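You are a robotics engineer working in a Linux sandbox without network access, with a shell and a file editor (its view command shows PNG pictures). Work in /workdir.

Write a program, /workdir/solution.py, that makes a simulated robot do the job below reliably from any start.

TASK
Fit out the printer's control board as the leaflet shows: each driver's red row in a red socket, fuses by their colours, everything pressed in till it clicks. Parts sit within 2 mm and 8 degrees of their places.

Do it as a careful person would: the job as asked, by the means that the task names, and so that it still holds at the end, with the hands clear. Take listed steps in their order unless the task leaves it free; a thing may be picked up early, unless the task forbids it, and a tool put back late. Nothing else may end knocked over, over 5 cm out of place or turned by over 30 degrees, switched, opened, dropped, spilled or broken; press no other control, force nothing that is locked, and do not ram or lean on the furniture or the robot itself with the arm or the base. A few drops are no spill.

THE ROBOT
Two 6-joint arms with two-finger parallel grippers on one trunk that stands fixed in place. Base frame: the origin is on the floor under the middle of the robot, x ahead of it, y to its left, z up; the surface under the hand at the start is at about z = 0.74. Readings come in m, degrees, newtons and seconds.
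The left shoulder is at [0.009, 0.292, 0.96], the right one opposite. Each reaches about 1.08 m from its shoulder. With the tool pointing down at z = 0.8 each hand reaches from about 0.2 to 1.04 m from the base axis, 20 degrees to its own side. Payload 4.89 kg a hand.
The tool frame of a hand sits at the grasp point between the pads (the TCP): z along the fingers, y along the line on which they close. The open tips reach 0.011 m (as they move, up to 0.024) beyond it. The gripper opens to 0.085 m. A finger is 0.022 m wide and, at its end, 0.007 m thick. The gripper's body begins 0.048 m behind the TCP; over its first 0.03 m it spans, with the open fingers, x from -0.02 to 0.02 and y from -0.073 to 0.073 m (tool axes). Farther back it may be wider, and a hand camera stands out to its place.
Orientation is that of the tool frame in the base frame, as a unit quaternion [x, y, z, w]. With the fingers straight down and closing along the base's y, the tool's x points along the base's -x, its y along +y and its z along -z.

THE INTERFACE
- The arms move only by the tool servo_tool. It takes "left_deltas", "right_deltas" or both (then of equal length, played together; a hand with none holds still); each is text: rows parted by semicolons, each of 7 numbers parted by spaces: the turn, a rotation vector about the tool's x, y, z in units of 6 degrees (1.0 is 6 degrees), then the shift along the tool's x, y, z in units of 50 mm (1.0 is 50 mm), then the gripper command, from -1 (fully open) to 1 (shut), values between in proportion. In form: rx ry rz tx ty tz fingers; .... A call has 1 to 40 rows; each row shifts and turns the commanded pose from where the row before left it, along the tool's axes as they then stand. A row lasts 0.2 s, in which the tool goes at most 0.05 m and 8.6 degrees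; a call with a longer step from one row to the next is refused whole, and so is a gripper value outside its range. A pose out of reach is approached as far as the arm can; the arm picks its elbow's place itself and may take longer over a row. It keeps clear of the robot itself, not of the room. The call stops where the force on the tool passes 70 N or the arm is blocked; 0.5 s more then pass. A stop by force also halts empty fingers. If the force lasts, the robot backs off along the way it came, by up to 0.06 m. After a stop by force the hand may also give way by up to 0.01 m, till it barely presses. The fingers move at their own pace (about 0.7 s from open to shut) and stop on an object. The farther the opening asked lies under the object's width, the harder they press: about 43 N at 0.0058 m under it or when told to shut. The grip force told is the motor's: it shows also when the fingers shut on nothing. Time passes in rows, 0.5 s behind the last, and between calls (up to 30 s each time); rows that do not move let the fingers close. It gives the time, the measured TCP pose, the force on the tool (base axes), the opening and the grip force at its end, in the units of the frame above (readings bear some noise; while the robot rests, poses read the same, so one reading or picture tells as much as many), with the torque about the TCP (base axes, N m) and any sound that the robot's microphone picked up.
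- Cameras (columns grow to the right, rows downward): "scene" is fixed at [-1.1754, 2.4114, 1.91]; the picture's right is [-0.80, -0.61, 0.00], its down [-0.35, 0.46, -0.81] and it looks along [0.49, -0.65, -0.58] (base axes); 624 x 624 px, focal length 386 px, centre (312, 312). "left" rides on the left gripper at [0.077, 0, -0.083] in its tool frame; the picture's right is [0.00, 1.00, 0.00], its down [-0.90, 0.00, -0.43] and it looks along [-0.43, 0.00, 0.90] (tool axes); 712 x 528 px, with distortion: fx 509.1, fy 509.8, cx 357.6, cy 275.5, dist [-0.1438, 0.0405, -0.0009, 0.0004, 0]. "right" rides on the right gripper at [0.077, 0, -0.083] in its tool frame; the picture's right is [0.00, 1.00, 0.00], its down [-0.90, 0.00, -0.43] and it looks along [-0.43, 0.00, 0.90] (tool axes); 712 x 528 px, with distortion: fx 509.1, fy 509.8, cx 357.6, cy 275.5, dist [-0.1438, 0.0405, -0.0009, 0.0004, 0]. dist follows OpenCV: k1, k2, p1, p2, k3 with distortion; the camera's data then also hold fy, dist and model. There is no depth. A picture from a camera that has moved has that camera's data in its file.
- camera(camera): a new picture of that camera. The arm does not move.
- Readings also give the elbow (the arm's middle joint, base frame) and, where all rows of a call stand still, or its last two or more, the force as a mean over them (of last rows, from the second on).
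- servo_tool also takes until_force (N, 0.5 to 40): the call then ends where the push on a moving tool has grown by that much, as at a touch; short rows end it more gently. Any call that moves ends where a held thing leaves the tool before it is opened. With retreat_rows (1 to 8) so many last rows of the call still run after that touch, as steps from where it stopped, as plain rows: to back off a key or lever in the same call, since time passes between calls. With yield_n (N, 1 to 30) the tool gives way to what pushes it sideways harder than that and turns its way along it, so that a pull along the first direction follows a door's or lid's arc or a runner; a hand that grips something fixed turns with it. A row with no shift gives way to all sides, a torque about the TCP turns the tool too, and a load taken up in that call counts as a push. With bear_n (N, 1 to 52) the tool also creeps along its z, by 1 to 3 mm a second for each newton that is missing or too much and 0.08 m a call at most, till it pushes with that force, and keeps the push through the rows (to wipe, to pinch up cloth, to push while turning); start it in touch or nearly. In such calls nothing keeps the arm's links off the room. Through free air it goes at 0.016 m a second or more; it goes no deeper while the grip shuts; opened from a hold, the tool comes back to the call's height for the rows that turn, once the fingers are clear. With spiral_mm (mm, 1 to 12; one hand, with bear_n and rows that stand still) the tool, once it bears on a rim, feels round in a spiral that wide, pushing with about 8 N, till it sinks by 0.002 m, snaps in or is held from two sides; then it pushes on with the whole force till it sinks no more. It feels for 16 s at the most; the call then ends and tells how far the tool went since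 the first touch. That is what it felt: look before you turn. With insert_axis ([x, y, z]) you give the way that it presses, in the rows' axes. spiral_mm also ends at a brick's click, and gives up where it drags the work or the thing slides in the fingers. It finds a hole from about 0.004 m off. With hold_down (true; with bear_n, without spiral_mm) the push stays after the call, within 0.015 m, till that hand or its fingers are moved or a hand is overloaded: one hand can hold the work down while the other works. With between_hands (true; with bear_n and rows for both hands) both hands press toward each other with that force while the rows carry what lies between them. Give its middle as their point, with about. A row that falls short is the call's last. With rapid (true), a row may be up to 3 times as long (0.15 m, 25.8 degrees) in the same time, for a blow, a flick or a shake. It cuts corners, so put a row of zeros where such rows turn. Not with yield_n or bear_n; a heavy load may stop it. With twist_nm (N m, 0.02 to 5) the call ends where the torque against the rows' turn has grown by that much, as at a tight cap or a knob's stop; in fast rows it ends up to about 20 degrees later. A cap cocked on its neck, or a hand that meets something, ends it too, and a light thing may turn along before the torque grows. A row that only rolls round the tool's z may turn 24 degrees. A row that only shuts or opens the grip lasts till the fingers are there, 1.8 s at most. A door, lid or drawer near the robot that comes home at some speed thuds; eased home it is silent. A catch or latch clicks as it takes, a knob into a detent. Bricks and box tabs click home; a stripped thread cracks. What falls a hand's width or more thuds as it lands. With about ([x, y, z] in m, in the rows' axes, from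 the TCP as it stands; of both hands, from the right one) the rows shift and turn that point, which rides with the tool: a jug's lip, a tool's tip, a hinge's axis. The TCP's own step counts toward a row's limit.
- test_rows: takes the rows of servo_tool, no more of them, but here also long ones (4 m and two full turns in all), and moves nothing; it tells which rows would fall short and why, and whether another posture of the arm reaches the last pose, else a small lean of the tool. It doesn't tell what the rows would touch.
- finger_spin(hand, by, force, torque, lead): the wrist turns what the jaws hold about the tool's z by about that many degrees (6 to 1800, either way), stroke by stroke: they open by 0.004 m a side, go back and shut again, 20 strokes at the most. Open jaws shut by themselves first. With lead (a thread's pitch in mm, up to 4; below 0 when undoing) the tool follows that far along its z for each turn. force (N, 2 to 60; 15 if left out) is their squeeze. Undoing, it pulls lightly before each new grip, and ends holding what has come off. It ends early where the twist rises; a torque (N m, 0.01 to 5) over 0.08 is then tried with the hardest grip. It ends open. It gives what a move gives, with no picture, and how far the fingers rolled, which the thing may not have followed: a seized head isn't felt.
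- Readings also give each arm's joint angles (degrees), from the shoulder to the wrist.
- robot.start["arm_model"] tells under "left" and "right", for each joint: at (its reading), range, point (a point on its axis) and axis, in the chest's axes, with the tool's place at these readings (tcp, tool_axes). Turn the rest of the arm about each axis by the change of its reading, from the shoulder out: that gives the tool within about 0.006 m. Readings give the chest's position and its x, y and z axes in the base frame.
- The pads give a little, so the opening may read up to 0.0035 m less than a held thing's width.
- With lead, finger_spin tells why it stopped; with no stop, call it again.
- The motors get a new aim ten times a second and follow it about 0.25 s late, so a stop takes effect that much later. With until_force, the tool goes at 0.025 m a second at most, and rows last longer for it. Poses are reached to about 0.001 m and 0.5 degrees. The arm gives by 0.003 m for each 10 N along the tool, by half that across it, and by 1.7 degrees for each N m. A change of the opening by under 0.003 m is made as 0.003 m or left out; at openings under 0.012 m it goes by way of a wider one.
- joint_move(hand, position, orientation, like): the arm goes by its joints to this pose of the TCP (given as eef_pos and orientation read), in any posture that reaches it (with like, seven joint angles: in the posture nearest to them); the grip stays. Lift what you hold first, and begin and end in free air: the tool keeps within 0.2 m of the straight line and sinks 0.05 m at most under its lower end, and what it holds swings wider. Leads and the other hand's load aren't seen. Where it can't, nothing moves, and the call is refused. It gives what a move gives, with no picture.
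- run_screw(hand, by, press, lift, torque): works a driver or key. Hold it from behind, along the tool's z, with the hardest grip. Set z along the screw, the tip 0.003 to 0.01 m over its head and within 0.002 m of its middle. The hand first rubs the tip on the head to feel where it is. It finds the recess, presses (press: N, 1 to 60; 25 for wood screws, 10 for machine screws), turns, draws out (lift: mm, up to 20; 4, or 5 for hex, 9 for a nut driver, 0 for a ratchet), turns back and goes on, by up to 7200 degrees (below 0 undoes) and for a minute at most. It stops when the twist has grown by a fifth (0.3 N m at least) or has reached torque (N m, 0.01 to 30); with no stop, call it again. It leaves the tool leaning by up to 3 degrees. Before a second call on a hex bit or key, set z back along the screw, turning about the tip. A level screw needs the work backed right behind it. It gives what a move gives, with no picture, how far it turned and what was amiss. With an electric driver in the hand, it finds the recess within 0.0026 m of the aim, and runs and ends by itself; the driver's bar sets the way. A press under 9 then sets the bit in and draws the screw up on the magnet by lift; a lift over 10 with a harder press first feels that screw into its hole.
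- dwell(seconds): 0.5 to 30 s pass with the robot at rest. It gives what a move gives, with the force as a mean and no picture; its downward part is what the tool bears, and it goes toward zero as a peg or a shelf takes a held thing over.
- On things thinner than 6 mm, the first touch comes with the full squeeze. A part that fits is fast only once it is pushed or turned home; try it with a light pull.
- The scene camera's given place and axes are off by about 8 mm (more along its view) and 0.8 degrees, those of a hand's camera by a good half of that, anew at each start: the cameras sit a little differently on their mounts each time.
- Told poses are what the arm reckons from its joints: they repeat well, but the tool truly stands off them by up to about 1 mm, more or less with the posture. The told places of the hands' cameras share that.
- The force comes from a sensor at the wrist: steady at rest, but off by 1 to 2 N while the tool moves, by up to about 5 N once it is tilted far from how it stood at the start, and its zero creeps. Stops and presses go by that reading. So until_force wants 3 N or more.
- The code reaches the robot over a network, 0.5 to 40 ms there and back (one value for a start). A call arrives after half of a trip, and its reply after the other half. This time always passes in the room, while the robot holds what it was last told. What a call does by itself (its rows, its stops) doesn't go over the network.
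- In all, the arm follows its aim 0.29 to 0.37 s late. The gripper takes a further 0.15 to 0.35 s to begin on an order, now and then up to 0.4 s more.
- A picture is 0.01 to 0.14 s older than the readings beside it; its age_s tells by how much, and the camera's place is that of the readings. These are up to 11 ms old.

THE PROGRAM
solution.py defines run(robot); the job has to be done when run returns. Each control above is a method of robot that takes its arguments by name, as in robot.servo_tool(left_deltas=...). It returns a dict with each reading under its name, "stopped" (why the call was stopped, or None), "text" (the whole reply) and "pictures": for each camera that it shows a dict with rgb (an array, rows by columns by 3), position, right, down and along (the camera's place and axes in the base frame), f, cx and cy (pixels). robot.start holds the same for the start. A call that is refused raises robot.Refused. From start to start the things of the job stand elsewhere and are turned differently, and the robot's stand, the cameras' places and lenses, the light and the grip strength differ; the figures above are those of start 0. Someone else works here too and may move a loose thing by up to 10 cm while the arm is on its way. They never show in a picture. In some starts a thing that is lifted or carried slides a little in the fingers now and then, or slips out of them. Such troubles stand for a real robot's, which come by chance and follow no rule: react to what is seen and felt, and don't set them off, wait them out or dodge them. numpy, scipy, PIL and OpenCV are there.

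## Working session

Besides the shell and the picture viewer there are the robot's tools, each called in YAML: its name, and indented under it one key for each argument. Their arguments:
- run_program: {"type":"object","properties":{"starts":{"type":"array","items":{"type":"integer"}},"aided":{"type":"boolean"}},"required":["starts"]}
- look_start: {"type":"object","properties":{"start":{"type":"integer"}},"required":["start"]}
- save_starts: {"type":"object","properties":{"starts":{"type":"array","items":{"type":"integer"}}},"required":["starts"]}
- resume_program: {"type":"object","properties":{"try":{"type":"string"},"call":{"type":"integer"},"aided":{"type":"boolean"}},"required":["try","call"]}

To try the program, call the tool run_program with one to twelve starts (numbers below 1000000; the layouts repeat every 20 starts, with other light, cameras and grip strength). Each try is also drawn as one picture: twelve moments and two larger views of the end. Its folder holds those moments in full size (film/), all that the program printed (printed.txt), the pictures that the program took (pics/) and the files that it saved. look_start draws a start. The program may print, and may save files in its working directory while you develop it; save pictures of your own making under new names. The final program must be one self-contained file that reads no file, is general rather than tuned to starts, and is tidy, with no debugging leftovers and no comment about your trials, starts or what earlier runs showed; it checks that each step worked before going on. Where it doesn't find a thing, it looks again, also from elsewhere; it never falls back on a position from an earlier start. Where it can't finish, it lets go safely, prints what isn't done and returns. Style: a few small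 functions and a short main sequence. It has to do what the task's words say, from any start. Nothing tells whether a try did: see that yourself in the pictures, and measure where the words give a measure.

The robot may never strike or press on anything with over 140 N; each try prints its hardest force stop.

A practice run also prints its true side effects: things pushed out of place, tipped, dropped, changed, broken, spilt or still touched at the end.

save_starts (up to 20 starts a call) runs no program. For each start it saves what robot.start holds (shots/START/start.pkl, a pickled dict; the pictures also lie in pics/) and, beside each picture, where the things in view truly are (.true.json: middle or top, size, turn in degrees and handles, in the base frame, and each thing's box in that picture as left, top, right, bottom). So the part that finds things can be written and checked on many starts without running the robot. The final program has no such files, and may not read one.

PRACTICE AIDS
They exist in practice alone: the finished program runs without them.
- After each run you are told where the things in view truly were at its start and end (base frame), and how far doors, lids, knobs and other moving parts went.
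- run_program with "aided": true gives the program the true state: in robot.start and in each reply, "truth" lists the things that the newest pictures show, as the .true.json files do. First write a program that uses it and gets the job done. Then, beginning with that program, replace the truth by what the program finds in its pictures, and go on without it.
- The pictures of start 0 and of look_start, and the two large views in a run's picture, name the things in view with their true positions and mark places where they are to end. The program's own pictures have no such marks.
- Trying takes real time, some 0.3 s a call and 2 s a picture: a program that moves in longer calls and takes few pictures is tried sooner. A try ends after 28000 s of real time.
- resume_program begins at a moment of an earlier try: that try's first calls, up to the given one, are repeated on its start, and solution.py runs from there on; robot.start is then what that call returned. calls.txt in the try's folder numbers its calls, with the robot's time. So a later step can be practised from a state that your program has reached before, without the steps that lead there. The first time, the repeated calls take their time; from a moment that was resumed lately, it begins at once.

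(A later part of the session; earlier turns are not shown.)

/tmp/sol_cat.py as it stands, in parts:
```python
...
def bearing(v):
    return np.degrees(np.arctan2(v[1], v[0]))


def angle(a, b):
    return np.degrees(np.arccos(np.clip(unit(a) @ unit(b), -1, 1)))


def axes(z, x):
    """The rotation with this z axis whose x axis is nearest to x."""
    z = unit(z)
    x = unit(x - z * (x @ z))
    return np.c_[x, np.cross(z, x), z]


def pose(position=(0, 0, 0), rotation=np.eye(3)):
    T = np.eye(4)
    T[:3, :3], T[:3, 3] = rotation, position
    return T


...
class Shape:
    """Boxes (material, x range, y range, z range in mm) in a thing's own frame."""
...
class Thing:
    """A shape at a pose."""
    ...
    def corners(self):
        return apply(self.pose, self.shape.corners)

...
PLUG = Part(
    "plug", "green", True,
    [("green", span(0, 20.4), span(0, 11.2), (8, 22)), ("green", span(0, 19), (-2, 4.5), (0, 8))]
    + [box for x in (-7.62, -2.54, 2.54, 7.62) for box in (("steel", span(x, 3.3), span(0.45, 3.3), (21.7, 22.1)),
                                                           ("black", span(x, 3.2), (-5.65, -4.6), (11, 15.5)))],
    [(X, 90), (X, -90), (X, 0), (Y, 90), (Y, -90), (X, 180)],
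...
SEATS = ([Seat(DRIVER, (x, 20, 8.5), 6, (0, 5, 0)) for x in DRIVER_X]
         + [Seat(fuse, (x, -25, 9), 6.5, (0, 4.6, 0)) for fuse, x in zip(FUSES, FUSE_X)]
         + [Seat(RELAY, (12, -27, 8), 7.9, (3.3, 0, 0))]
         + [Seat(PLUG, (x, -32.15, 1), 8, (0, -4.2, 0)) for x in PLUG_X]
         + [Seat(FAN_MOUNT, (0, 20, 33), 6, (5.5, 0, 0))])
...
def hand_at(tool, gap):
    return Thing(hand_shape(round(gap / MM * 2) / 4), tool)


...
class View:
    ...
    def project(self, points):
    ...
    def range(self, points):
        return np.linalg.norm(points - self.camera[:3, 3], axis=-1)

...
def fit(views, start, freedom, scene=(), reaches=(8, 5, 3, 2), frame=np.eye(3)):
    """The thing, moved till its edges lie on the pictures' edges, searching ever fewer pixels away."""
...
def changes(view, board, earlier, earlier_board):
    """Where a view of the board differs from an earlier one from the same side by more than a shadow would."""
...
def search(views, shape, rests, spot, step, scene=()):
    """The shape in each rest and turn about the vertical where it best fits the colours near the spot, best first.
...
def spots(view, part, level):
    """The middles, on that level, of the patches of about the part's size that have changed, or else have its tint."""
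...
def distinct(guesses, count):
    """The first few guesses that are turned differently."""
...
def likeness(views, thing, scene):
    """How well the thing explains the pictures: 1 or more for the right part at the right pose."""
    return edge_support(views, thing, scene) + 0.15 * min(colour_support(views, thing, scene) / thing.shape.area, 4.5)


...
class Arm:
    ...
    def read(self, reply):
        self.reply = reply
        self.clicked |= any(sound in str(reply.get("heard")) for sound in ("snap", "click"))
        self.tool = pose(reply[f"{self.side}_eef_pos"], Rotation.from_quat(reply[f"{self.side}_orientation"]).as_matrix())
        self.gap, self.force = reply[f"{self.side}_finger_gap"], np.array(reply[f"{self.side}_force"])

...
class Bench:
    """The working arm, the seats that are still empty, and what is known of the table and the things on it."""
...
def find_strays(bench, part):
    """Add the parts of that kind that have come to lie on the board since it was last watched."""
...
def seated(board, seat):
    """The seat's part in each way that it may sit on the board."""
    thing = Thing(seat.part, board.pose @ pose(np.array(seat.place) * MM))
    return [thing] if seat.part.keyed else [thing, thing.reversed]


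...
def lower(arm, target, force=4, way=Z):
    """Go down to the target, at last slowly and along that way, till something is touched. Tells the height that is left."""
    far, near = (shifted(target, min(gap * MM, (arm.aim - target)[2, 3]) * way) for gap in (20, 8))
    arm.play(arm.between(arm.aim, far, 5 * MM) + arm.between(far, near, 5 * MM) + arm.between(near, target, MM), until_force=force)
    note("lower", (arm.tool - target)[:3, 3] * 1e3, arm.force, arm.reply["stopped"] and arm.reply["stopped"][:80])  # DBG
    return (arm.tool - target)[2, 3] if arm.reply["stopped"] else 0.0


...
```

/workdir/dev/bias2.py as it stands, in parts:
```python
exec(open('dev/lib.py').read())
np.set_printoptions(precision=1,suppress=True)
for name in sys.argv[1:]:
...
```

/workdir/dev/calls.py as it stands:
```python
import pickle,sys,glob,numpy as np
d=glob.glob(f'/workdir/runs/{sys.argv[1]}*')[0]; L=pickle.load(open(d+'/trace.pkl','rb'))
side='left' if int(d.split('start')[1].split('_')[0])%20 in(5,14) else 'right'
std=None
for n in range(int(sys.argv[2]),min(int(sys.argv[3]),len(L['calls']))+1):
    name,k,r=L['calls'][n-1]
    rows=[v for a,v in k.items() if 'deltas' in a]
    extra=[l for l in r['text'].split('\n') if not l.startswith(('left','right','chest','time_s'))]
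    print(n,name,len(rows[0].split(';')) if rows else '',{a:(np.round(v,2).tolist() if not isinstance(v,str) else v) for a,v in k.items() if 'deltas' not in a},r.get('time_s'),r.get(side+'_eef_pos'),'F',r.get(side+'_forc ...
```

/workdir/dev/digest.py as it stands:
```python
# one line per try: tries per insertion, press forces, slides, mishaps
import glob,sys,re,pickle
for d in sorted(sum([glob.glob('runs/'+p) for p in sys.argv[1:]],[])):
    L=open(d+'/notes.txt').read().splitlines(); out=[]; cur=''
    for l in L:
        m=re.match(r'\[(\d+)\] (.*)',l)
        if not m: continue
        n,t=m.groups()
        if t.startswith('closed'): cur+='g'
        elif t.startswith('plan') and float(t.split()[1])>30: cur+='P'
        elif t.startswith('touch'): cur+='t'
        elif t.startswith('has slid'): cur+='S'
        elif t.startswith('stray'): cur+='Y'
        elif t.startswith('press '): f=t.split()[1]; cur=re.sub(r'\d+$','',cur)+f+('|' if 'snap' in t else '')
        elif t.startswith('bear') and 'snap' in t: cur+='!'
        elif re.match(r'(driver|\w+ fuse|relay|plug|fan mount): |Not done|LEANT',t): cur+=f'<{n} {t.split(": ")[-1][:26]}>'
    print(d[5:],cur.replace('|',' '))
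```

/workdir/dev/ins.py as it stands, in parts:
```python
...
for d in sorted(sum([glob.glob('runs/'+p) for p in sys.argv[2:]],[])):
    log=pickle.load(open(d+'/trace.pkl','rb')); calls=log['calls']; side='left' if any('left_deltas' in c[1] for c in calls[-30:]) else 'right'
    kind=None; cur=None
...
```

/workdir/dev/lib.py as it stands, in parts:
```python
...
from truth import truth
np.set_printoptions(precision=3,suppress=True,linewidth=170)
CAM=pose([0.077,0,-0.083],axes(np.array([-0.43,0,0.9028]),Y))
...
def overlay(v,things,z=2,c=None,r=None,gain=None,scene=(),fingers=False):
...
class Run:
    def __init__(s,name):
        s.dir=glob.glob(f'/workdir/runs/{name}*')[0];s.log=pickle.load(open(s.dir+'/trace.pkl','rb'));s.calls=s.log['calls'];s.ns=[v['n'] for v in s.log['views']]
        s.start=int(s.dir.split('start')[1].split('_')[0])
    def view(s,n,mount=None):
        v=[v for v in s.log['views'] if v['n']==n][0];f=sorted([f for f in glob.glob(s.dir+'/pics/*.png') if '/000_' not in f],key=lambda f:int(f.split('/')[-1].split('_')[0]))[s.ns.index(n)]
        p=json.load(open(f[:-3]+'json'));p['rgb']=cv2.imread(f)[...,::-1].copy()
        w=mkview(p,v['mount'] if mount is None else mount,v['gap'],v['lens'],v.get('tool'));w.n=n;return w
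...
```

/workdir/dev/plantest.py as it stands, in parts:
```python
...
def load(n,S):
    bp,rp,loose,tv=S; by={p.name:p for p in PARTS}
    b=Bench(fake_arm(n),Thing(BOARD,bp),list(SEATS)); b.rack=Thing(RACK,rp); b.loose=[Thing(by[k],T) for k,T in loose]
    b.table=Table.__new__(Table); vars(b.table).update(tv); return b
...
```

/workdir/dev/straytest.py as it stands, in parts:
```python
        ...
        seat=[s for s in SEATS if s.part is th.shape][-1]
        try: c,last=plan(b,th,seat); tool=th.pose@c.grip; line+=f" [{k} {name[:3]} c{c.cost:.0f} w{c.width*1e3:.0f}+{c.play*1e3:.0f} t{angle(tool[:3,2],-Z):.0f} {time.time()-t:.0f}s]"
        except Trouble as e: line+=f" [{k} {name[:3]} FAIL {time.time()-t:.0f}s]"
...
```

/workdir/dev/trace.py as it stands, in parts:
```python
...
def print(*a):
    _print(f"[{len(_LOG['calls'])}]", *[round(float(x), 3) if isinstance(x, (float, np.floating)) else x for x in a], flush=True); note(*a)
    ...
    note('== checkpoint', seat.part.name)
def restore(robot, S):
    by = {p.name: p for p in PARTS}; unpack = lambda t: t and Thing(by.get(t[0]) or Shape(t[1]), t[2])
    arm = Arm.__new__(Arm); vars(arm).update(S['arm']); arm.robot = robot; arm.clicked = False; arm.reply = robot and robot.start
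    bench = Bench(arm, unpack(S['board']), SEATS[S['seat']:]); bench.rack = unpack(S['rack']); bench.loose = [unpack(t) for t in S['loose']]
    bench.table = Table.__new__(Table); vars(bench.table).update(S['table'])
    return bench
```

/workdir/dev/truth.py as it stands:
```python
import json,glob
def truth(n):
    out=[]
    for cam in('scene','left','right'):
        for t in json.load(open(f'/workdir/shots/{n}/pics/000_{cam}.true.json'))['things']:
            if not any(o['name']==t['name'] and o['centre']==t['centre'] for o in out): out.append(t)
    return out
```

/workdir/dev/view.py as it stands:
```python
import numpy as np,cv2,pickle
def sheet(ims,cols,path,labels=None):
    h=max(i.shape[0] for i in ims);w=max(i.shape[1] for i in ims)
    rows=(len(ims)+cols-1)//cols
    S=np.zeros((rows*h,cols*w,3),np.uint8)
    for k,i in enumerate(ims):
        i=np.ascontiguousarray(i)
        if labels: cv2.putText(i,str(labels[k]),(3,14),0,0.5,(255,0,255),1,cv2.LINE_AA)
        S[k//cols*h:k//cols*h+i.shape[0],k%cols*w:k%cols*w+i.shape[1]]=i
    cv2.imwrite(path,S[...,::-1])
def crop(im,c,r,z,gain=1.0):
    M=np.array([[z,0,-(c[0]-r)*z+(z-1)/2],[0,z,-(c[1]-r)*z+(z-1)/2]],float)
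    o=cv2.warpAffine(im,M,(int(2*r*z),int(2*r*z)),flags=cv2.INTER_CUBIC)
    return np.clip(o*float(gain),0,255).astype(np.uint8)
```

```bash
cd /workdir; python3 dev/digest.py '034*'; grep -v "steer\|hint\|\] part\|fingers \[\|raw\|rack" runs/034_start13/notes.txt | awk -F'[][]' '$2>=975' | cut -c1-190 | head -50; cat > /tmp/a.py <<'E'
exec(open('/workdir/dev/lib.py').read())
R=Run('034_start13'); last=None
for k,c in enumerate(R.calls):
    u=[(x['centre'][:2],x['yaw']) for x in c[2].get('truth',[]) if 'unit' in x['name']]
    if u and u!=last: print(k+1,c[0],u); last=u
E
python3 /tmp/a.py | tail -20
```

```text
034_start12 gg<83 it is not in the fingers>ggt<171 TEST left in the mouth>Y24 ggt24 g<305 it is not in the fingers>ggt24 gggt<464 TEST left in the mouth>Y24 g<533 it is not in the fingers>g<584 what the fingers hold is t>g<635 what the fingers hold is t>g<686 what the fingers hold is t>g<737 what the fingers hold is t>g<788 it is not in the fingers>gggt32 ggt<952 TEST left in the mouth>Y32 ggt24 ggt<1118 TEST left in the mouth>Y32 ggt<1226 TEST left in the mouth>Yggt32 ggt<1373 TEST left in the mouth>Ygt24t24 ggt<1509 TEST left in the mouth>Ygt24 gt<1619 TEST left in the mouth>YY24 
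034_start13 gggt<121 TEST left in the mouth>Y24 gggt32 gggt32 gggt<403 TEST left in the mouth>Y16 gggt24 ggt<589 TEST left in the mouth>Y16 gt24 ggt<738 TEST left in the mouth>Y24 ggt<840 TEST left in the mouth>Yggt24 gggt<998 TEST left in the mouth>YgS<1045 the board is not where it >Yg<1095 the force on the tool pass><1097 the force on the tool pass><1099 the force on the tool pass><1101 the force on the tool pass><1103 the force on the tool pass><1105 the force on the tool pass><1107 the force on the tool pass>
[975] closed 11.2 11.2 [ 0.6 -2.8 -0.8] [-0.07  0.83  0.72] 46.3
[979] sight held [-0.09 -0.03 -0.05] [-0.09  0.08  0.06] 0.515 board [ 0.04  0.63 -0.01] 793.9 0.034 0.603
[980] lower [-0.43 -0.03  0.54] [ 0.6 -2.3  0.1] None
[982] sight held [-0.15 -0.16 -0.11] [ 0.08 -0.   -0.07] 0.461 board [-0.06  0.12  0.15] 794.0 -0.012 0.587
[984] lower [-0.4 -0.2  7.4] [ 0.5 -1.7 -0.4] stopped in row 8 (right hand): the force on the tool changed by as much as was a
[984] rim [ 0.11 -4.71 -1.06] [-0.15  0.15 -0.1 ] [ 0.5 -1.7 -0.4] 11.2 None [([0.772, -0.17, 0.813], -96.0, 1)]
[987] sight held [ 0.04 -0.01  0.02] [ 0.11 -0.   -0.08] 0.489 board [ 0.3  -0.1   0.12] 794.2 0.003 0.588
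[994] lower [-0.9 -0.1  5.7] [ 0.  -2.6 -0.5] stopped in row 9 (right hand): the force on the tool changed by as much as was a
[994] touch [-0.17 -0.66 -2.17] [ 0.08  0.02 -0.02] [ 0.  -2.6 -0.5] 11.2 None [([0.777, -0.171, 0.811], -96.0, 0)]
[998] plug: TEST left in the mouth
[1002] board [ 813.44 -132.7   786.32] -96.325 [    0.54 11657.91     0.27  1608.79]
[1008] refit [-0.2   0.59 -0.06] 0.531
[1036] refit [ 0.18 -0.65  0.43] 0.577
[1036] stray [ 774.46 -176.24  806.04] 0.515 plug [ 778.1  -177.56  799.18] tilt 11.6 xz -0.20 yz 0.01 yaw -96.1 low 46.4
[1036] == checkpoint plug
[1036] offset [ 4.13  2.   -6.61] 11.521
[1036] plan 1.231 11.2 11.523 0.054 plug [ 776.88 -171.07  806.01] tilt 0.1 xz -0.00 yz 0.00 yaw -96.2 low 54.9
[1039] lower [-0.66  0.08  0.88] [-0.5 -1.4 -0.9] None
[1041] closed 12.3 11.2 [ 0.  -1.9 -1. ] [-0.56  0.08  0.88] 46.1
[1045] has slid [-3.54 -0.02 -0.  ] 0.103 [0.22 0.29 0.37 0.48]
[1045] sight held [-2.92  0.04 -1.99] [-0.07 -0.01  0.07] 0.366 board [ 0.12  0.27 -0.49] 793.5 -0.327 0.117
[1045] plug: the board is not where it was
[1048] lower [ 0.05  0.46 22.9 ] [-0.1 -3.2 -9.3] stopped in row 5 (right hand): the force on the tool changed by as much as was a
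[1054] board [ 813.12 -141.87  785.87] -96.467 [    0.56 12734.06     0.26  2237.6 ]
[1060] refit [0.11 0.18 0.75] 0.553
[1088] refit [ 0.39 -0.53  0.18] 0.577
[1088] stray [ 775.79 -182.21  806.16] 0.571 plug [ 778.21 -181.51  803.02] tilt 26.3 xz 0.43 yz 0.10 yaw 80.9 low 48.8
[1088] == checkpoint plug
[1088] offset [-3.78  0.34 -1.94] 178.836
[1088] plan 2.059 11.2 26.382 0.082 plug [ 776.9  -180.37  806.1 ] tilt 0.1 xz -0.00 yz 0.00 yaw -96.5 low 55.0
[1091] lower [0.28 0.43 0.07] [ 0.3 -2.5  0. ] None
[1093] closed 13.3 11.2 [-2.2 -2.1  1. ] [-0.02  0.43  0.57] 45.9
[1095] plug: the way was blocked: stopped in row 16 (right hand): the force on the tool passed its limit at 70 N (the readings are from after the stop); the commanded pose is now the measure
[1097] plug: the way was blocked: stopped in row 3 (right hand): the force on the tool passed its limit at 89 N (the readings are from after the stop); the commanded pose is now the measured
[1099] plug: the way was blocked: stopped in row 3 (right hand): the force on the tool passed its limit at 87 N (the readings are from after the stop); the commanded pose is now the measured
[1101] plug: the way was blocked: stopped in row 3 (right hand): the force on the tool passed its limit at 88 N (the readings are from after the stop); the commanded pose is now the measured
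[1103] plug: the way was blocked: stopped in row 4 (right hand): the force on the tool passed its limit at 70 N (the readings are from after the stop); the commanded pose is now the measured
[1105] plug: the way was blocked: stopped in row 3 (right hand): the force on the tool passed its limit at 82 N (the readings are from after the stop); the commanded pose is now the measured
[1107] plug: the way was blocked: stopped in row 3 (right hand): the force on the tool passed its limit at 81 N (the readings are from after the stop); the commanded pose is now the measured
[1112] lower [ 1.68  1.51 20.71] [ 1.7 -2.9 -1.2] stopped in row 7 (right hand): the force on the tool changed by as much as was a
[1115] Stopped: the plug could not be fitted. Not fitted: plug, plug, fan mount.
[1115] cpu 541.727
1 servo_tool [([0.838, -0.191], -96.0)]
14 servo_tool [([0.813, -0.133], -96.0)]
1042 servo_tool [([0.811, -0.137], -96.0)]
1043 servo_tool [([0.81, -0.136], -96.0)]
1046 servo_tool [([0.811, -0.137], -96.0)]
1047 servo_tool [([0.812, -0.142], -96.0)]
1048 servo_tool [([0.814, -0.137], -97.0)]
1049 servo_tool [([0.813, -0.142], -96.0)]
1094 servo_tool [([0.809, -0.147], -95.0)]
1095 servo_tool [([0.731, -0.174], -51.0)]
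1108 servo_tool [([0.732, -0.173], -50.0)]
1111 servo_tool [([0.735, -0.172], -49.0)]
```

```bash
cd /workdir; grep -v "steer\|hint\|\] part\|fingers \[\|rack\|refit\|board \[\|checkpoint" runs/034_start12/notes.txt | awk -F'[][]' '$2>=520 && $2<850' | cut -c1-170 | head -60; cat > dev/grasps.py <<'E'
# grasps.py RUN a b : the inspections between calls a and b with the fingertips' footprint
exec(open('/workdir/dev/lib.py').read())
R=Run(sys.argv[1]); a,b=map(int,sys.argv[2:4]); side='left' if any('left_deltas' in c[1] for c in R.calls[-30:]) else 'right'
ims=[]
for n,tag,things,more in R.log['notes']:
    if tag=='inspect' and things and a<=n<=b and len(ims)<8:
        t=R.things('inspect',n)[0]; k=R.ns.index(n); v=R.view(R.ns[k-1])
        m=[j for j in range(n,n+60) if 'until_force' in R.calls[j][1]][0]
        r=R.calls[m][2]; T=pose(r[side+'_eef_pos'],Rotation.from_quat(r[side+'_orientation']).as_matrix()); gap=r[side+'_finger_gap']
        tips=Thing(Shape(hand_at(T,gap).shape.boxes[0:8:4]),T)
        c=np.round(v.project(t.middle)).astype(int); im=overlay(v,[t],3,c,66)
        for box in tips.corners.reshape(2,8,3):
            low=box[1::2]
            cv2.polylines(im,[cv2.convexHull(np.int32((v.project(low)-(c-66))*3))],True,(0,255,0),1)
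        cv2.putText(im,str(n),(5,18),0,0.6,(255,255,0),2)
        print(n,m+1,gap,[(x['centre'],x['yaw'],x['tilt']) for x in R.calls[n-1][2].get('truth',[]) if np.linalg.norm(np.array(x['centre'])-t.middle)<0.02])
        ims.append(im)
ims+=[0*ims[0]]*8
cv2.imwrite('/workdir/v/a.png',np.vstack([np.hstack(ims[i:i+4]) for i in (0,4)])[...,::-1])
E
python3 dev/grasps.py 034_start12 520 850
```

```text
[520] confirm 0.884 [0.15 0.04 0.02]
[526] raw 1.073 driver [970.24  46.24 747.36] tilt 101.9 xz 0.98 yz 0.00 yaw 86.3 low 0.0
[526] inspect 1.073 driver [970.24  46.24 747.34] tilt 101.9 xz 0.98 yz 0.00 yaw 86.3 low 0.0 [-0.2   0.18 -0.  ]
[526] plan 28.112 23.0 57.826 57.809 driver [663.84 -48.12 747.33] tilt 102.0 xz 0.98 yz 0.00 yaw 179.5 low 0.0
[529] lower [ 1.21 -0.05  0.31] [0.2 2.1 0. ] None
[531] closed 22.6 23.0 [-0.1  1.9  0.4] [ 1.21 -0.05  0.31] 45.0
[533] driver: it is not in the fingers
[577] raw 1.005 driver [872.96  43.17 750.64] tilt 103.9 xz -0.00 yz 0.97 yaw 79.1 low 0.9
[577] inspect 1.005 driver [872.96  43.17 749.77] tilt 103.9 xz -0.00 yz 0.97 yaw 79.1 low 0.0 [-0.23  0.86 -0.  ]
[577] plan 16.609 10.0 12.075 12.0 driver [665.47 -47.22 749.73] tilt 104.0 xz 0.00 yz 0.97 yaw -89.5 low 0.0
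[579] lower [ 0.32 -0.58 -0.09] [-0.2  0.3 -0.5] None
[581] closed 15.2 10.0 [-0.2  0.7 -0.2] [ 0.32 -0.58  0.01] 45.0
[584] driver: what the fingers hold is too wide
[628] raw 1.037 driver [873.21  42.79 751.03] tilt 103.9 xz -0.01 yz 0.97 yaw 79.1 low 1.2
[628] inspect 1.037 driver [873.21  42.79 749.8 ] tilt 103.9 xz -0.01 yz 0.97 yaw 79.1 low 0.0 [0.81 0.3  0.23]
[628] plan 18.722 10.0 39.151 39.0 driver [662.6  -47.46 749.73] tilt 104.0 xz 0.00 yz 0.97 yaw -90.0 low 0.0
[630] lower [ 0.95 -1.35  0.34] [-0.4  1.  -0.5] None
[632] closed 15.2 10.0 [-0.3  1.1 -0.5] [ 0.95 -1.45  0.34] 44.5
[635] driver: what the fingers hold is too wide
[679] raw 1.024 driver [874.37  42.82 750.6 ] tilt 104.1 xz -0.01 yz 0.97 yaw 80.0 low 0.8
[679] inspect 1.024 driver [874.37  42.82 749.77] tilt 104.1 xz -0.01 yz 0.97 yaw 80.0 low 0.0 [ 0.48  0.17 -0.  ]
[679] plan 21.607 10.0 11.939 12.0 driver [665.28 -48.11 749.73] tilt 104.0 xz 0.00 yz 0.97 yaw -89.5 low 0.0
[681] lower [-0.93 -0.98 -0.49] [-0.2  0.8  0.8] None
[683] closed 15.2 10.0 [-0.3  0.5  0.7] [-0.93 -0.98 -0.49] 44.9
[686] driver: what the fingers hold is too wide
[730] raw 1.029 driver [874.06  42.92 750.24] tilt 104.0 xz -0.00 yz 0.97 yaw 79.3 low 0.5
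[730] inspect 1.029 driver [874.06  42.92 749.77] tilt 104.0 xz -0.00 yz 0.97 yaw 79.3 low 0.0 [0.11 0.15 0.02]
[730] plan 23.713 10.0 39.024 39.0 driver [665.56 -47.29 749.73] tilt 104.0 xz 0.00 yz 0.97 yaw -89.5 low 0.0
[732] lower [ 0.84 -0.19  0.88] [-0.4  0.7 -0.1] None
[734] closed 15.2 10.0 [-0.5  0.9 -0.2] [ 0.84 -0.19  0.98] 45.1
[737] driver: what the fingers hold is too wide
[781] raw 1.026 driver [874.42  43.19 750.17] tilt 104.0 xz -0.01 yz 0.97 yaw 80.2 low 0.4
[781] inspect 1.026 driver [874.42  43.19 749.77] tilt 104.0 xz -0.01 yz 0.97 yaw 80.2 low 0.0 [0.77 0.79 0.18]
[781] plan 25.106 23.0 49.815 49.515 driver [662.42 -47.46 749.73] tilt 104.0 xz 0.00 yz 0.97 yaw -90.0 low 0.0
[784] lower [ 0.62  0.05 -0.13] [0.5 2.5 0.1] None
[786] closed 22.6 23.0 [0.4 2.2 0.6] [ 0.42  0.15 -0.03] 44.8
[788] driver: it is not in the fingers
[832] raw 1.06 driver [819.2   12.5  748.34] tilt 102.0 xz 0.98 yz -0.00 yaw 54.1 low 1.0
[832] inspect 1.06 driver [819.2   12.5  747.35] tilt 102.0 xz 0.98 yz -0.00 yaw 54.1 low 0.0 [ 0.03  0.93 -0.02]
[832] plan 17.143 20.3 0.107 0.0 driver [662.31 -48.04 747.33] tilt 102.0 xz 0.98 yz 0.00 yaw 180.0 low 0.0
[834] lower [0.34 0.47 0.13] [-0.7  0.7  1.1] None
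[836] closed 20.3 20.3 [-1.3  0.7  1.1] [0.44 0.37 0.13] 44.9
[839] lower [0.22 0.54 5.62] [-0.5  0.8  1.4] stopped in row 10 (right hand): the force on the tool changed by as much as was 
[848] raw 1.205 driver [662.81 -47.64 748.47] tilt 102.1 xz 0.98 yz -0.00 yaw -179.5 low 1.1
[848] inspect 1.205 driver [662.81 -47.64 747.33] tilt 102.1 xz 0.98 yz -0.00 yaw -179.5 low 0.0 [0.5  0.39 0.  ]
[848] plan 11.151 20.3 78.092 24.0 driver [662.31 -48.04 751.5 ] tilt 0.0 xz 0.00 yz 0.00 yaw -0.0 low 0.0
526 529 0.0296 [([0.97, 0.046, 0.747], 86.0, 102)]
577 579 0.0172 [([0.874, 0.042, 0.75], 169.0, 104)]
628 630 0.0168 [([0.874, 0.042, 0.75], 169.0, 104)]
679 681 0.0172 [([0.875, 0.042, 0.75], 170.0, 104)]
730 732 0.0168 [([0.874, 0.042, 0.75], 169.0, 104)]
781 784 0.0296 [([0.875, 0.042, 0.75], 170.0, 104)]
832 834 0.0269 [([0.82, 0.012, 0.747], 54.0, 102)]
848 850 0.0273 [([0.663, -0.048, 0.747], -180.0, 102)]
```

View /workdir/v/a.png

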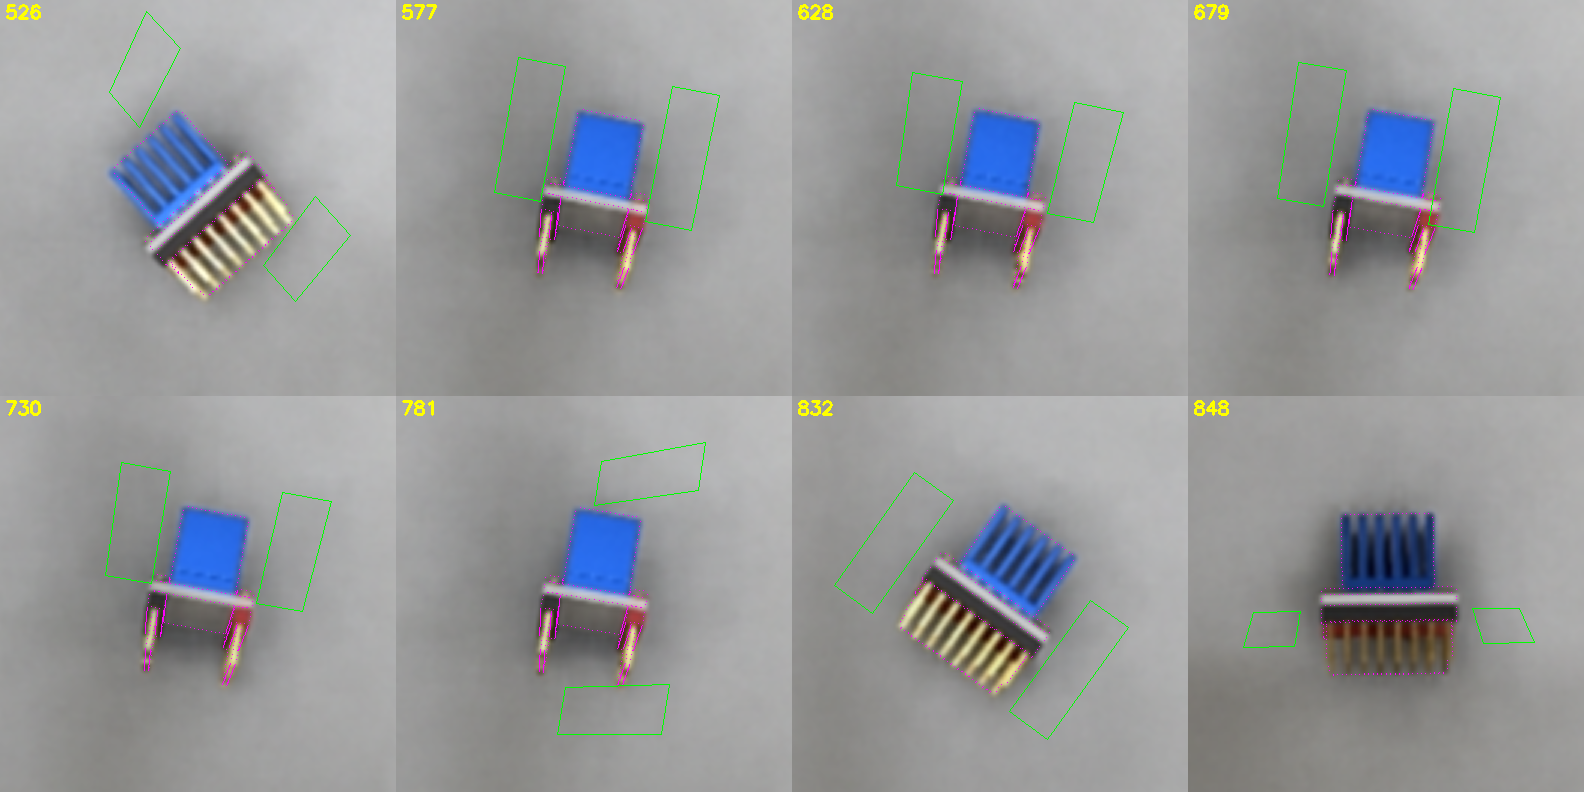

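```bash
cd /workdir; cat > dev/gripstats.py <<'E'
import glob,re,collections,sys
S=collections.defaultdict(collections.Counter)
for d in sorted(sum([glob.glob('runs/'+p) for p in sys.argv[1:]],[])):
    try: L=open(d+'/notes.txt').read().splitlines()
    except Exception: continue
    cur=None
    for l in L+['[0] == checkpoint']:
        m=re.match(r'\[(\d+)\] plan (\S+) (\S+) (\S+) (\S+) (?:red |blue |yellow )?([a-z ]+) \[\s*\S+\s+\S+\s+([\d.]+)',l)
        if m: cur=[(m[6],round(float(m[3])),'seat' if float(m[7])>790 else 'stop','flat' if float(m[4])<45 else 'tilt'),'ok']
        elif cur and re.match(r'\[\d+\] [a-z ]+: ',l) and cur[1]=='ok' and 'TEST' not in l: cur[1]=l.split(': ')[1][:24]
        elif cur and '== checkpoint' in l: S[cur[0]][cur[1]]+=1; cur=None
for k in sorted(S): print(*k,dict(S[k]))
E
python3 dev/gripstats.py '02[3-9]*' '03*'
```

```text
driver 10 seat flat {'ok': 6, 'it does not go in': 1}
driver 10 stop flat {'what the fingers hold is': 4}
driver 14 seat flat {'ok': 151, 'it has shifted in the fi': 3, 'it is not in the fingers': 9, 'it does not go in': 2, 'it sticks in its socket': 1}
driver 14 stop flat {'ok': 1}
driver 15 stop flat {'ok': 2}
driver 20 stop flat {'ok': 147, 'it is not in the fingers': 8}
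driver 20 stop tilt {'ok': 48}
driver 21 stop flat {'ok': 1}
driver 23 stop flat {'ok': 5, 'it is not in the fingers': 2}
driver 23 stop tilt {'ok': 3, 'it is not in the fingers': 2}
driver 28 stop flat {'ok': 1}
driver 30 stop flat {'ok': 1}
fan mount 40 seat flat {'ok': 16, 'the board is not where i': 2, 'the board is not to be s': 4}
fuse 6 seat tilt {'ok': 2}
fuse 6 stop flat {'ok': 2}
fuse 13 stop flat {'it is not in the fingers': 1}
fuse 19 seat tilt {'ok': 70, 'it does not click': 1, 'it is not in the fingers': 1}
fuse 19 stop flat {'ok': 72, 'it is not in the fingers': 19, 'the fingers met somethin': 2}
fuse 19 stop tilt {'ok': 1}
fuse 23 stop flat {'the fingers met somethin': 4, 'ok': 1}
fuse 25 stop flat {'it is not in the fingers': 1, 'ok': 1}
plug 11 seat flat {'ok': 47, 'it is not in the fingers': 3, 'it does not click': 1, 'it sticks in its socket': 2, 'the board is not where i': 1, 'the way was blocked': 1}
plug 20 stop flat {'ok': 25, 'it is not in the fingers': 1}
plug 20 stop tilt {'ok': 28, 'something is in the way ': 1, 'it is not in the fingers': 1}
plug 22 stop flat {'ok': 1}
relay 22 seat tilt {'ok': 26}
relay 22 stop flat {'ok': 24}
```

```bash
cd /workdir; python3 dev/calls.py 034_start13 1037 1049 | cut -c1-170; python3 dev/calls.py 034_start13 1090 1096 | cut -c1-170; cat > /tmp/a.py <<'E'
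import glob,re,pickle,numpy as np
out=[]
for d in sorted(glob.glob('runs/03[14]*')+glob.glob('runs/02[89]*')):
    C=pickle.load(open(d+'/trace.pkl','rb'))['calls']; side='left' if any('left_deltas' in c[1] for c in C[-30:]) else 'right'
    for l in open(d+'/notes.txt'):
        m=re.match(r'\[(\d+)\] closed',l)
        if m:
            n=int(m[1]); F=lambda k:np.array(C[k-1][2][side+'_force'])
            out.append((*(F(n+1)-F(n-3)),d,n))
a=np.array([o[:3] for o in out]); print(len(a),a.mean(0),a.std(0)); 
for o in sorted(out,key=lambda o:o[2])[:8]: print(np.round(o[:3],1),*o[3:])
E
python3 /tmp/a.py
```

```text
1037 servo_tool 40 {} 2535.6 [0.7766, -0.183, 0.8754] F [-0.5, -1.2, -0.7] gap 0.0185 0.0 [] []
1038 servo_tool 2 {} 2536.7 [0.7766, -0.1829, 0.8743] F [-0.5, -1.3, -1.2] gap 0.0185 0.1 [] []
1039 servo_tool 18 {'until_force': 4} 2541.0 [0.7766, -0.183, 0.8274] F [-0.5, -1.4, -0.9] gap 0.0185 0.1 [] []
1040 servo_tool 1 {} 2546.7 [0.7767, -0.183, 0.8274] F [0.4, -2.3, -1.0] gap 0.0123 46.0 [] []
1041 dwell  {'seconds': 0.5} 2547.7 [0.7767, -0.183, 0.8274] F [0.0, -1.9, -1.0] gap 0.0123 46.1 [] []
1042 servo_tool 6 {} 2549.6 [0.7774, -0.1824, 0.8574] F [-0.7, -0.8, -10.9] gap 0.0129 46.0 [] []
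1043 servo_tool 6 {} 2551.6 [0.7768, -0.1716, 0.8766] F [-1.0, -3.0, -8.5] gap 0.0129 45.7 [] []
1044 dwell  {'seconds': 0.5} 2552.6 [0.7769, -0.1717, 0.8766] F [-1.2, -3.4, -8.5] gap 0.0129 45.4 [] []
1045 camera  {'camera': 'right'} None None F None gap None None ['taken'] ['taken']
1046 servo_tool 5 {} 2559.7 [0.7769, -0.1718, 0.8767] F [-1.5, -3.1, -8.2] gap 0.0129 45.8 [] []
1047 servo_tool 6 {} 2561.7 [0.777, -0.1851, 0.8621] F [-2.2, -5.4, -6.5] gap 0.0129 45.9 [] []
1048 servo_tool 16 {'until_force': 4} 2563.2 [0.7773, -0.1826, 0.8473] F [-0.1, -3.2, -9.3] gap 0.0129 45.6 ['stopped in row 5 (right hand): the force on the tool changed
1049 servo_tool 1 {} 2565.0 [0.7769, -0.1824, 0.8478] F [-0.7, -2.4, -0.6] gap 0.0185 0.0 [] []
1090 servo_tool 20 {} 2689.3 [0.7815, -0.1938, 0.8763] F [-0.7, -2.6, 0.1] gap 0.0185 0.0 [] []
1091 servo_tool 18 {'until_force': 4} 2693.6 [0.7797, -0.1934, 0.8281] F [0.3, -2.5, 0.0] gap 0.0185 0.1 [] []
1092 servo_tool 1 {} 2699.3 [0.7794, -0.1933, 0.8286] F [-2.3, -1.8, 1.0] gap 0.0133 46.0 [] []
1093 dwell  {'seconds': 0.5} 2700.3 [0.7794, -0.1934, 0.8286] F [-2.2, -2.1, 1.0] gap 0.0133 45.9 [] []
1094 servo_tool 6 {} 2702.2 [0.7796, -0.1932, 0.8648] F [-0.5, -2.8, -8.2] gap 0.0129 45.7 [] []
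1095 servo_tool 34 {} 2706.0 [0.7114, -0.2627, 0.8096] F [-1.7, -4.1, 2.9] gap 0.0112 45.9 ['heard: thud', 'stops so far: 1, the hardest at 70 N', 'stopped in row 16 (rig
1096 servo_tool 7 {} 2708.1 [0.7116, -0.2625, 0.8087] F [-16.1, -1.7, 43.7] gap 0.0112 46.1 ['stops so far: 1, the hardest at 70 N'] ['stops so far']
540 [ 0.02574074 -0.00814815 -0.36703704] [0.42007981 0.45891206 0.71268046]
[-0.2  0.5 -9.7] runs/034_start13 1041
[ 0.2 -0.2 -8.3] runs/034_start13 1093
[ 0.   0.1 -2. ] runs/034_start13 719
[ 0.8  1.  -1.6] runs/029_start33 385
[-0.9 -0.1 -1.5] runs/031_start10 612
[ 0.9  0.9 -1.5] runs/029_start28 366
[-0.2 -0.7 -1.5] runs/031_start10 80
[ 0.   0.5 -1.4] runs/028_start32 683
```

```bash
cd /workdir; cat > dev/strayeval.py <<'E'
# replay find_strays' vision on the recorded stray events, against the truth
exec(open('/workdir/dev/lib.py').read())
import os,re
tr=open('/workdir/dev/trace.py').read(); exec(tr[tr.index('def restore'):])
only=os.environ.get('ONLY','')
for d in sorted(sum([glob.glob('/workdir/runs/'+p) for p in sys.argv[1:]],[])):
    R=Run(os.path.basename(d))
    for n,tag,things,more in R.log['notes']:
        if tag!='strays': continue
        s=max(k for k in R.log['states'] if k<n); seat=SEATS[R.log['states'][s]['seat']]; part=seat.part
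        if only not in part.name: continue
        board=R.things('strays',n)[0]; eb=R.things('watch',n)[0]
        views=[R.view(m) for m in more['ns']]; earlier=[R.view(m) for m in more['earlier']]
        T=[x for m in more['ns'] for x in R.calls[m-1][2].get('truth',[]) if part.name in x['name'] and x['centre'][2]>0.79]
        T={tuple(x['centre']):x for x in T if not any(np.linalg.norm(np.array(x['centre'])-seated(board,q)[0].middle)<0.004 for q in SEATS[:SEATS.index(seat)])}
        if not T: continue
        b=Bench(None,board,SEATS[SEATS.index(seat):]); b.watched=(eb,earlier); it=iter(views); b.look_from=lambda *a:next(it); t=time.time()
        refit_board=lambda *a:None
        find_strays(b,part)
        x=list(T.values())[0]
        print(d[-11:],n,part.name,'true',x['centre'],x['yaw'],x['tilt'],'|',*[f"{(th.middle-x['centre'])*1e3} tilt {angle(th.pose[:3,2],Z):.0f} yaw {bearing(th.pose[:3,0]):.0f} like {likeness(views,th,[board]):.2f};" for th in b.loose],f'{time.time()-t:.0f}s',flush=True)
E
sed -i 's/^np.set_printoptions(precision=3/np.set_printoptions(precision=1/' dev/lib.py; python3 dev/strayeval.py '034_start12' > /tmp/f1.txt & python3 dev/strayeval.py '034_start13' '031*' > /tmp/f2.txt; wait; cat /tmp/f1.txt /tmp/f2.txt;  sed -i 's/^np.set_printoptions(precision=1/np.set_printoptions(precision=2/' dev/lib.py
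```

```text
034_start12 209 driver true [0.921, -0.21, 0.808] 175.0 0 | [-0.9  1.6  1.9] tilt 2 yaw 175 like 0.98; 24s
034_start12 501 driver true [0.838, -0.202, 0.808] 175.0 0 | [-1.   0.2  0.7] tilt 1 yaw 175 like 0.98; 26s
034_start12 989 red fuse true [0.943, -0.167, 0.811] 175.0 1 | [-0.2  0.4  0.2] tilt 2 yaw -5 like 1.10; 16s
034_start12 1155 yellow fuse true [0.891, -0.162, 0.811] 175.0 0 | [-0.5  1.6  0.8] tilt 1 yaw 175 like 0.96; 17s
034_start12 1263 relay true [0.856, -0.167, 0.814] -5.0 40 | [-0.1  0.7 -0. ] tilt 41 yaw -6 like 0.97; 16s
034_start12 1413 plug true [0.825, -0.149, 0.811] 175.0 14 | [-0.1 -0.1  1.3] tilt 14 yaw 174 like 0.91; 24s
034_start12 1547 plug true [0.802, -0.147, 0.81] 175.0 26 | [-0.3  0.6  1.8] tilt 26 yaw 175 like 0.99; 25s
034_start12 1665 fan mount true [0.865, -0.205, 0.834] 175.0 0 | [-0.1  0.6  1.4] tilt 0 yaw -5 like 0.98; 57s
031_start17 823 plug true [0.771, -0.16, 0.811] 83.0 1 | [ 1.1 -0.7 -5.6] tilt 2 yaw 83 like 0.59; 21s
031_start17 895 plug true [0.768, -0.162, 0.808] -100.0 22 | [ 0.4 -0.   0.8] tilt 24 yaw -99 like 0.90; 21s
034_start13 159 driver true [0.839, -0.079, 0.808] -96.0 0 | [ 0.5 -0.5  1.8] tilt 1 yaw -97 like 0.87; 28s
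034_start13 444 driver true [0.83, -0.163, 0.808] -96.0 0 | [ 0.7 -0.7  0.2] tilt 6 yaw -97 like 0.87; 28s
034_start13 627 red fuse true [0.796, -0.057, 0.81] 84.0 1 | [0.9 0.3 1.4] tilt 1 yaw -96 like 0.94; 14s
034_start13 776 yellow fuse true [0.791, -0.109, 0.81] -96.0 1 | [-0.   0.5  1.7] tilt 1 yaw 84 like 0.94; 17s
034_start13 882 relay true [0.777, -0.141, 0.813] 84.0 34 | [-0.3 -0.1  2. ] tilt 32 yaw -96 like 0.83; 14s
034_start13 1036 plug true [0.776, -0.174, 0.81] -96.0 18 | [  2.1  -3.6 -10.8] tilt 12 yaw -96 like 0.51; 24s
034_start13 1088 plug true [0.777, -0.179, 0.809] -100.0 29 | [ 1.2 -2.5 -6. ] tilt 26 yaw 81 like 0.57; 22s
```

```bash
cd /workdir; cat > /tmp/a.py <<'E'
exec(open('/workdir/dev/lib.py').read())
ims=[]
for run,n,true in (('031_start17',823,[0.771,-0.16,0.811]),('034_start13',1036,[0.776,-0.174,0.81]),('034_start13',1088,[0.777,-0.179,0.809])):
    R=Run(run); more=[x for x in R.log['notes'] if x[1]=='strays' and x[0]==n][0][3]
    board=R.things('strays',n)[0]; eb=R.things('watch',n)[0]
    views=[R.view(m) for m in more['ns']]; earlier=[R.view(m) for m in more['earlier']]
    for v,e in zip(views,earlier): v.changed=changes(v,board,e,eb)
    spot=min(spots(views[0],PLUG,board.pose[2,3]+0.012),key=lambda s:np.linalg.norm(s-true))
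    ups = [up for up in product(range(-2, 3), repeat=3) if max(np.abs(up)) == 2]
    rests = [pose(spot - Q @ PLUG.middle, Q) for Q in (axes(up, np.array([0.3, 0.5, 0.8])).T for up in ups)]
    guesses = distinct(search(views, PLUG, rests, spot, 15, [board]), 12)
    print(run,n,(spot-true)*1e3)
    for g in guesses:
        t=fit(views,g,(10,10,10,3,3,3),[board])
        print('  ',(g.middle-true)*1e3,round(angle(g.pose[:3,2],Z)),round(bearing(g.pose[:3,0])),'->',(t.middle-true)*1e3,round(angle(t.pose[:3,2],Z)),round(bearing(t.pose[:3,0])),round(likeness(views,t,[board]),2))
    row=[]
    for v in views:
        c=np.round(v.project(np.array(true))).astype(int)
        row+=[crop(v.raw,c,45,3),crop(np.uint8(np.dstack([v.changed]*3)*255),c,45,3)]
    ims.append(np.hstack(row))
cv2.imwrite('/workdir/v/a.png',np.vstack(ims)[...,::-1])
E
python3 /tmp/a.py | sed 's/  */ /g'
```

```text
031_start17 823 [-3.08 -1.75 -5.42]
 [ 2.36 -1.9 -12.96] 153 -95 -> [ 0.5 -0.26 -3.62] 155 -97 0.55
 [ 1.61 -1.18 -12.02] 0 -89 -> [ 0.29 -0.62 -4.8 ] 4 -89 0.53
 [ 1.82 0.12 -10.46] 132 -79 -> [ 3.14 1.82 -4.21] 132 -89 0.3
 [ 1.71 -2.33 -13.11] 114 -135 -> [ 2.43 -2.71 -14.06] 117 -136 0.18
 [ 1.91 -1.01 -11.53] 90 0 -> [ 0.57 -1.2 -5.1 ] 79 127 0.41
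 [ 2.3 -1.33 -12.43] 0 76 -> [ 1.08 -0.7 -5.58] 2 83 0.59
 [ 1.57 -0.61 -11.45] 90 -24 -> [ 0.55 0.99 -6.57] 99 -34 0.44
 [ 1.86 -1.07 -10.65] 153 85 -> [ 2.37 0.64 -0.17] 153 80 0.39
 [ 1.47 -0.12 -10.1 ] 90 0 -> [ 0.84 -1.4 -7.13] 82 -48 0.45
 [ 1.31 -1.34 -12.48] 66 40 -> [ 0.14 -0.19 -11.83] 71 27 0.23
 [ 1.61 -1.18 -12.02] 90 0 -> [ 1.9 -2.22 -12.35] 95 -135 0.31
 [ 1.34 -2.54 -12.68] 117 75 -> [ 1.65 -1.24 -11.09] 114 74 0.22
034_start13 1036 [-1.54 -2.24 -3.96]
 [ 2.67 0.51 -8.9 ] 27 -99 -> [ 2.1 -3.56 -10.82] 12 -96 0.51
 [ 1.37 -0.28 -9.08] 117 94 -> [ 1.89 -2.2 -8.81] 111 93 0.48
 [ 2.36 -0.31 -9.12] 132 -79 -> [ 3.07 0.67 -5.49] 130 -71 0.35
 [ 2.11 -1.57 -10.67] 145 89 -> [ 0.29 -3.64 -6.53] 153 84 0.49
 [ 3.01 0.09 -9.02] 27 80 -> [ 3.36 -3.29 -8.91] 12 83 0.39
 [ 2.79 -1.73 -11.13] 145 -110 -> [ 4.43 -3.2 -11. ] 142 -113 0.21
 [ 2.16 -2.69 -11.78] 114 129 -> [ 3.21 -3.03 -11.93] 105 129 0.24
 [ 1.72 -0.69 -9.17] 153 85 -> [ 3.46 0.22 -6.03] 154 76 0.39
 [ 2.11 -1.57 -10.67] 135 -100 -> [ 1.53 -0.95 -13.83] 133 -96 0.45
 [ 2.07 -1.01 -10.12] 63 -90 -> [ 1.2 -0.47 -10.53] 66 -75 0.26
 [ 1.43 -1.37 -10.1 ] 135 78 -> [ -0.68 0.1 -12.4 ] 132 78 0.32
 [ 2.11 -1.57 -10.67] 90 0 -> [ 1.79 -1.89 -13.21] 85 136 0.29
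034_start13 1088 [-1.21 -3.21 -2.84]
 [ 2.87 -4.21 -11.57] 132 -113 -> [ 0.91 -4.83 -14.78] 124 -108 0.22
 [ 3.08 -2.32 -9.47] 27 -99 -> [ 1.71 -2.75 -6.83] 25 -99 0.54
 [ 3.46 -2.64 -10.35] 114 -66 -> [ 0.8 -4.13 -10.14] 103 -45 0.18
 [ 2.05 -1.71 -8.87] 117 94 -> [ 3.16 -2.22 -10.39] 126 83 0.26
 [ 3.46 -2.64 -10.35] 27 80 -> [ 1.21 -2.51 -5.98] 26 81 0.57
 [ 1.85 -4.25 -10.68] 153 84 -> [-0.14 -6.42 -5.62] 165 78 0.37
 [ 3.02 -1.84 -8.11] 135 -102 -> [ 3.56 -0.67 -11.74] 133 -102 0.24
 [ 1.47 -3.24 -10. ] 117 75 -> [ 2.95 -2.49 -9.71] 116 90 0.24
 [ 1.74 -1.92 -8.38] 153 85 -> [ 1. 0.41 -9.96] 150 76 0.21
 [ 2.56 -4.36 -12. ] 153 -80 -> [ 2.7 -6.03 -13.52] 165 -82 0.2
 [ 3.16 -3.47 -10.54] 63 86 -> [ 1.01 -4.12 -10.49] 60 78 0.31
 [ 3.08 -1.68 -8.68] 145 -76 -> [ 0.57 -1.09 -8.76] 136 -58 0.2
```

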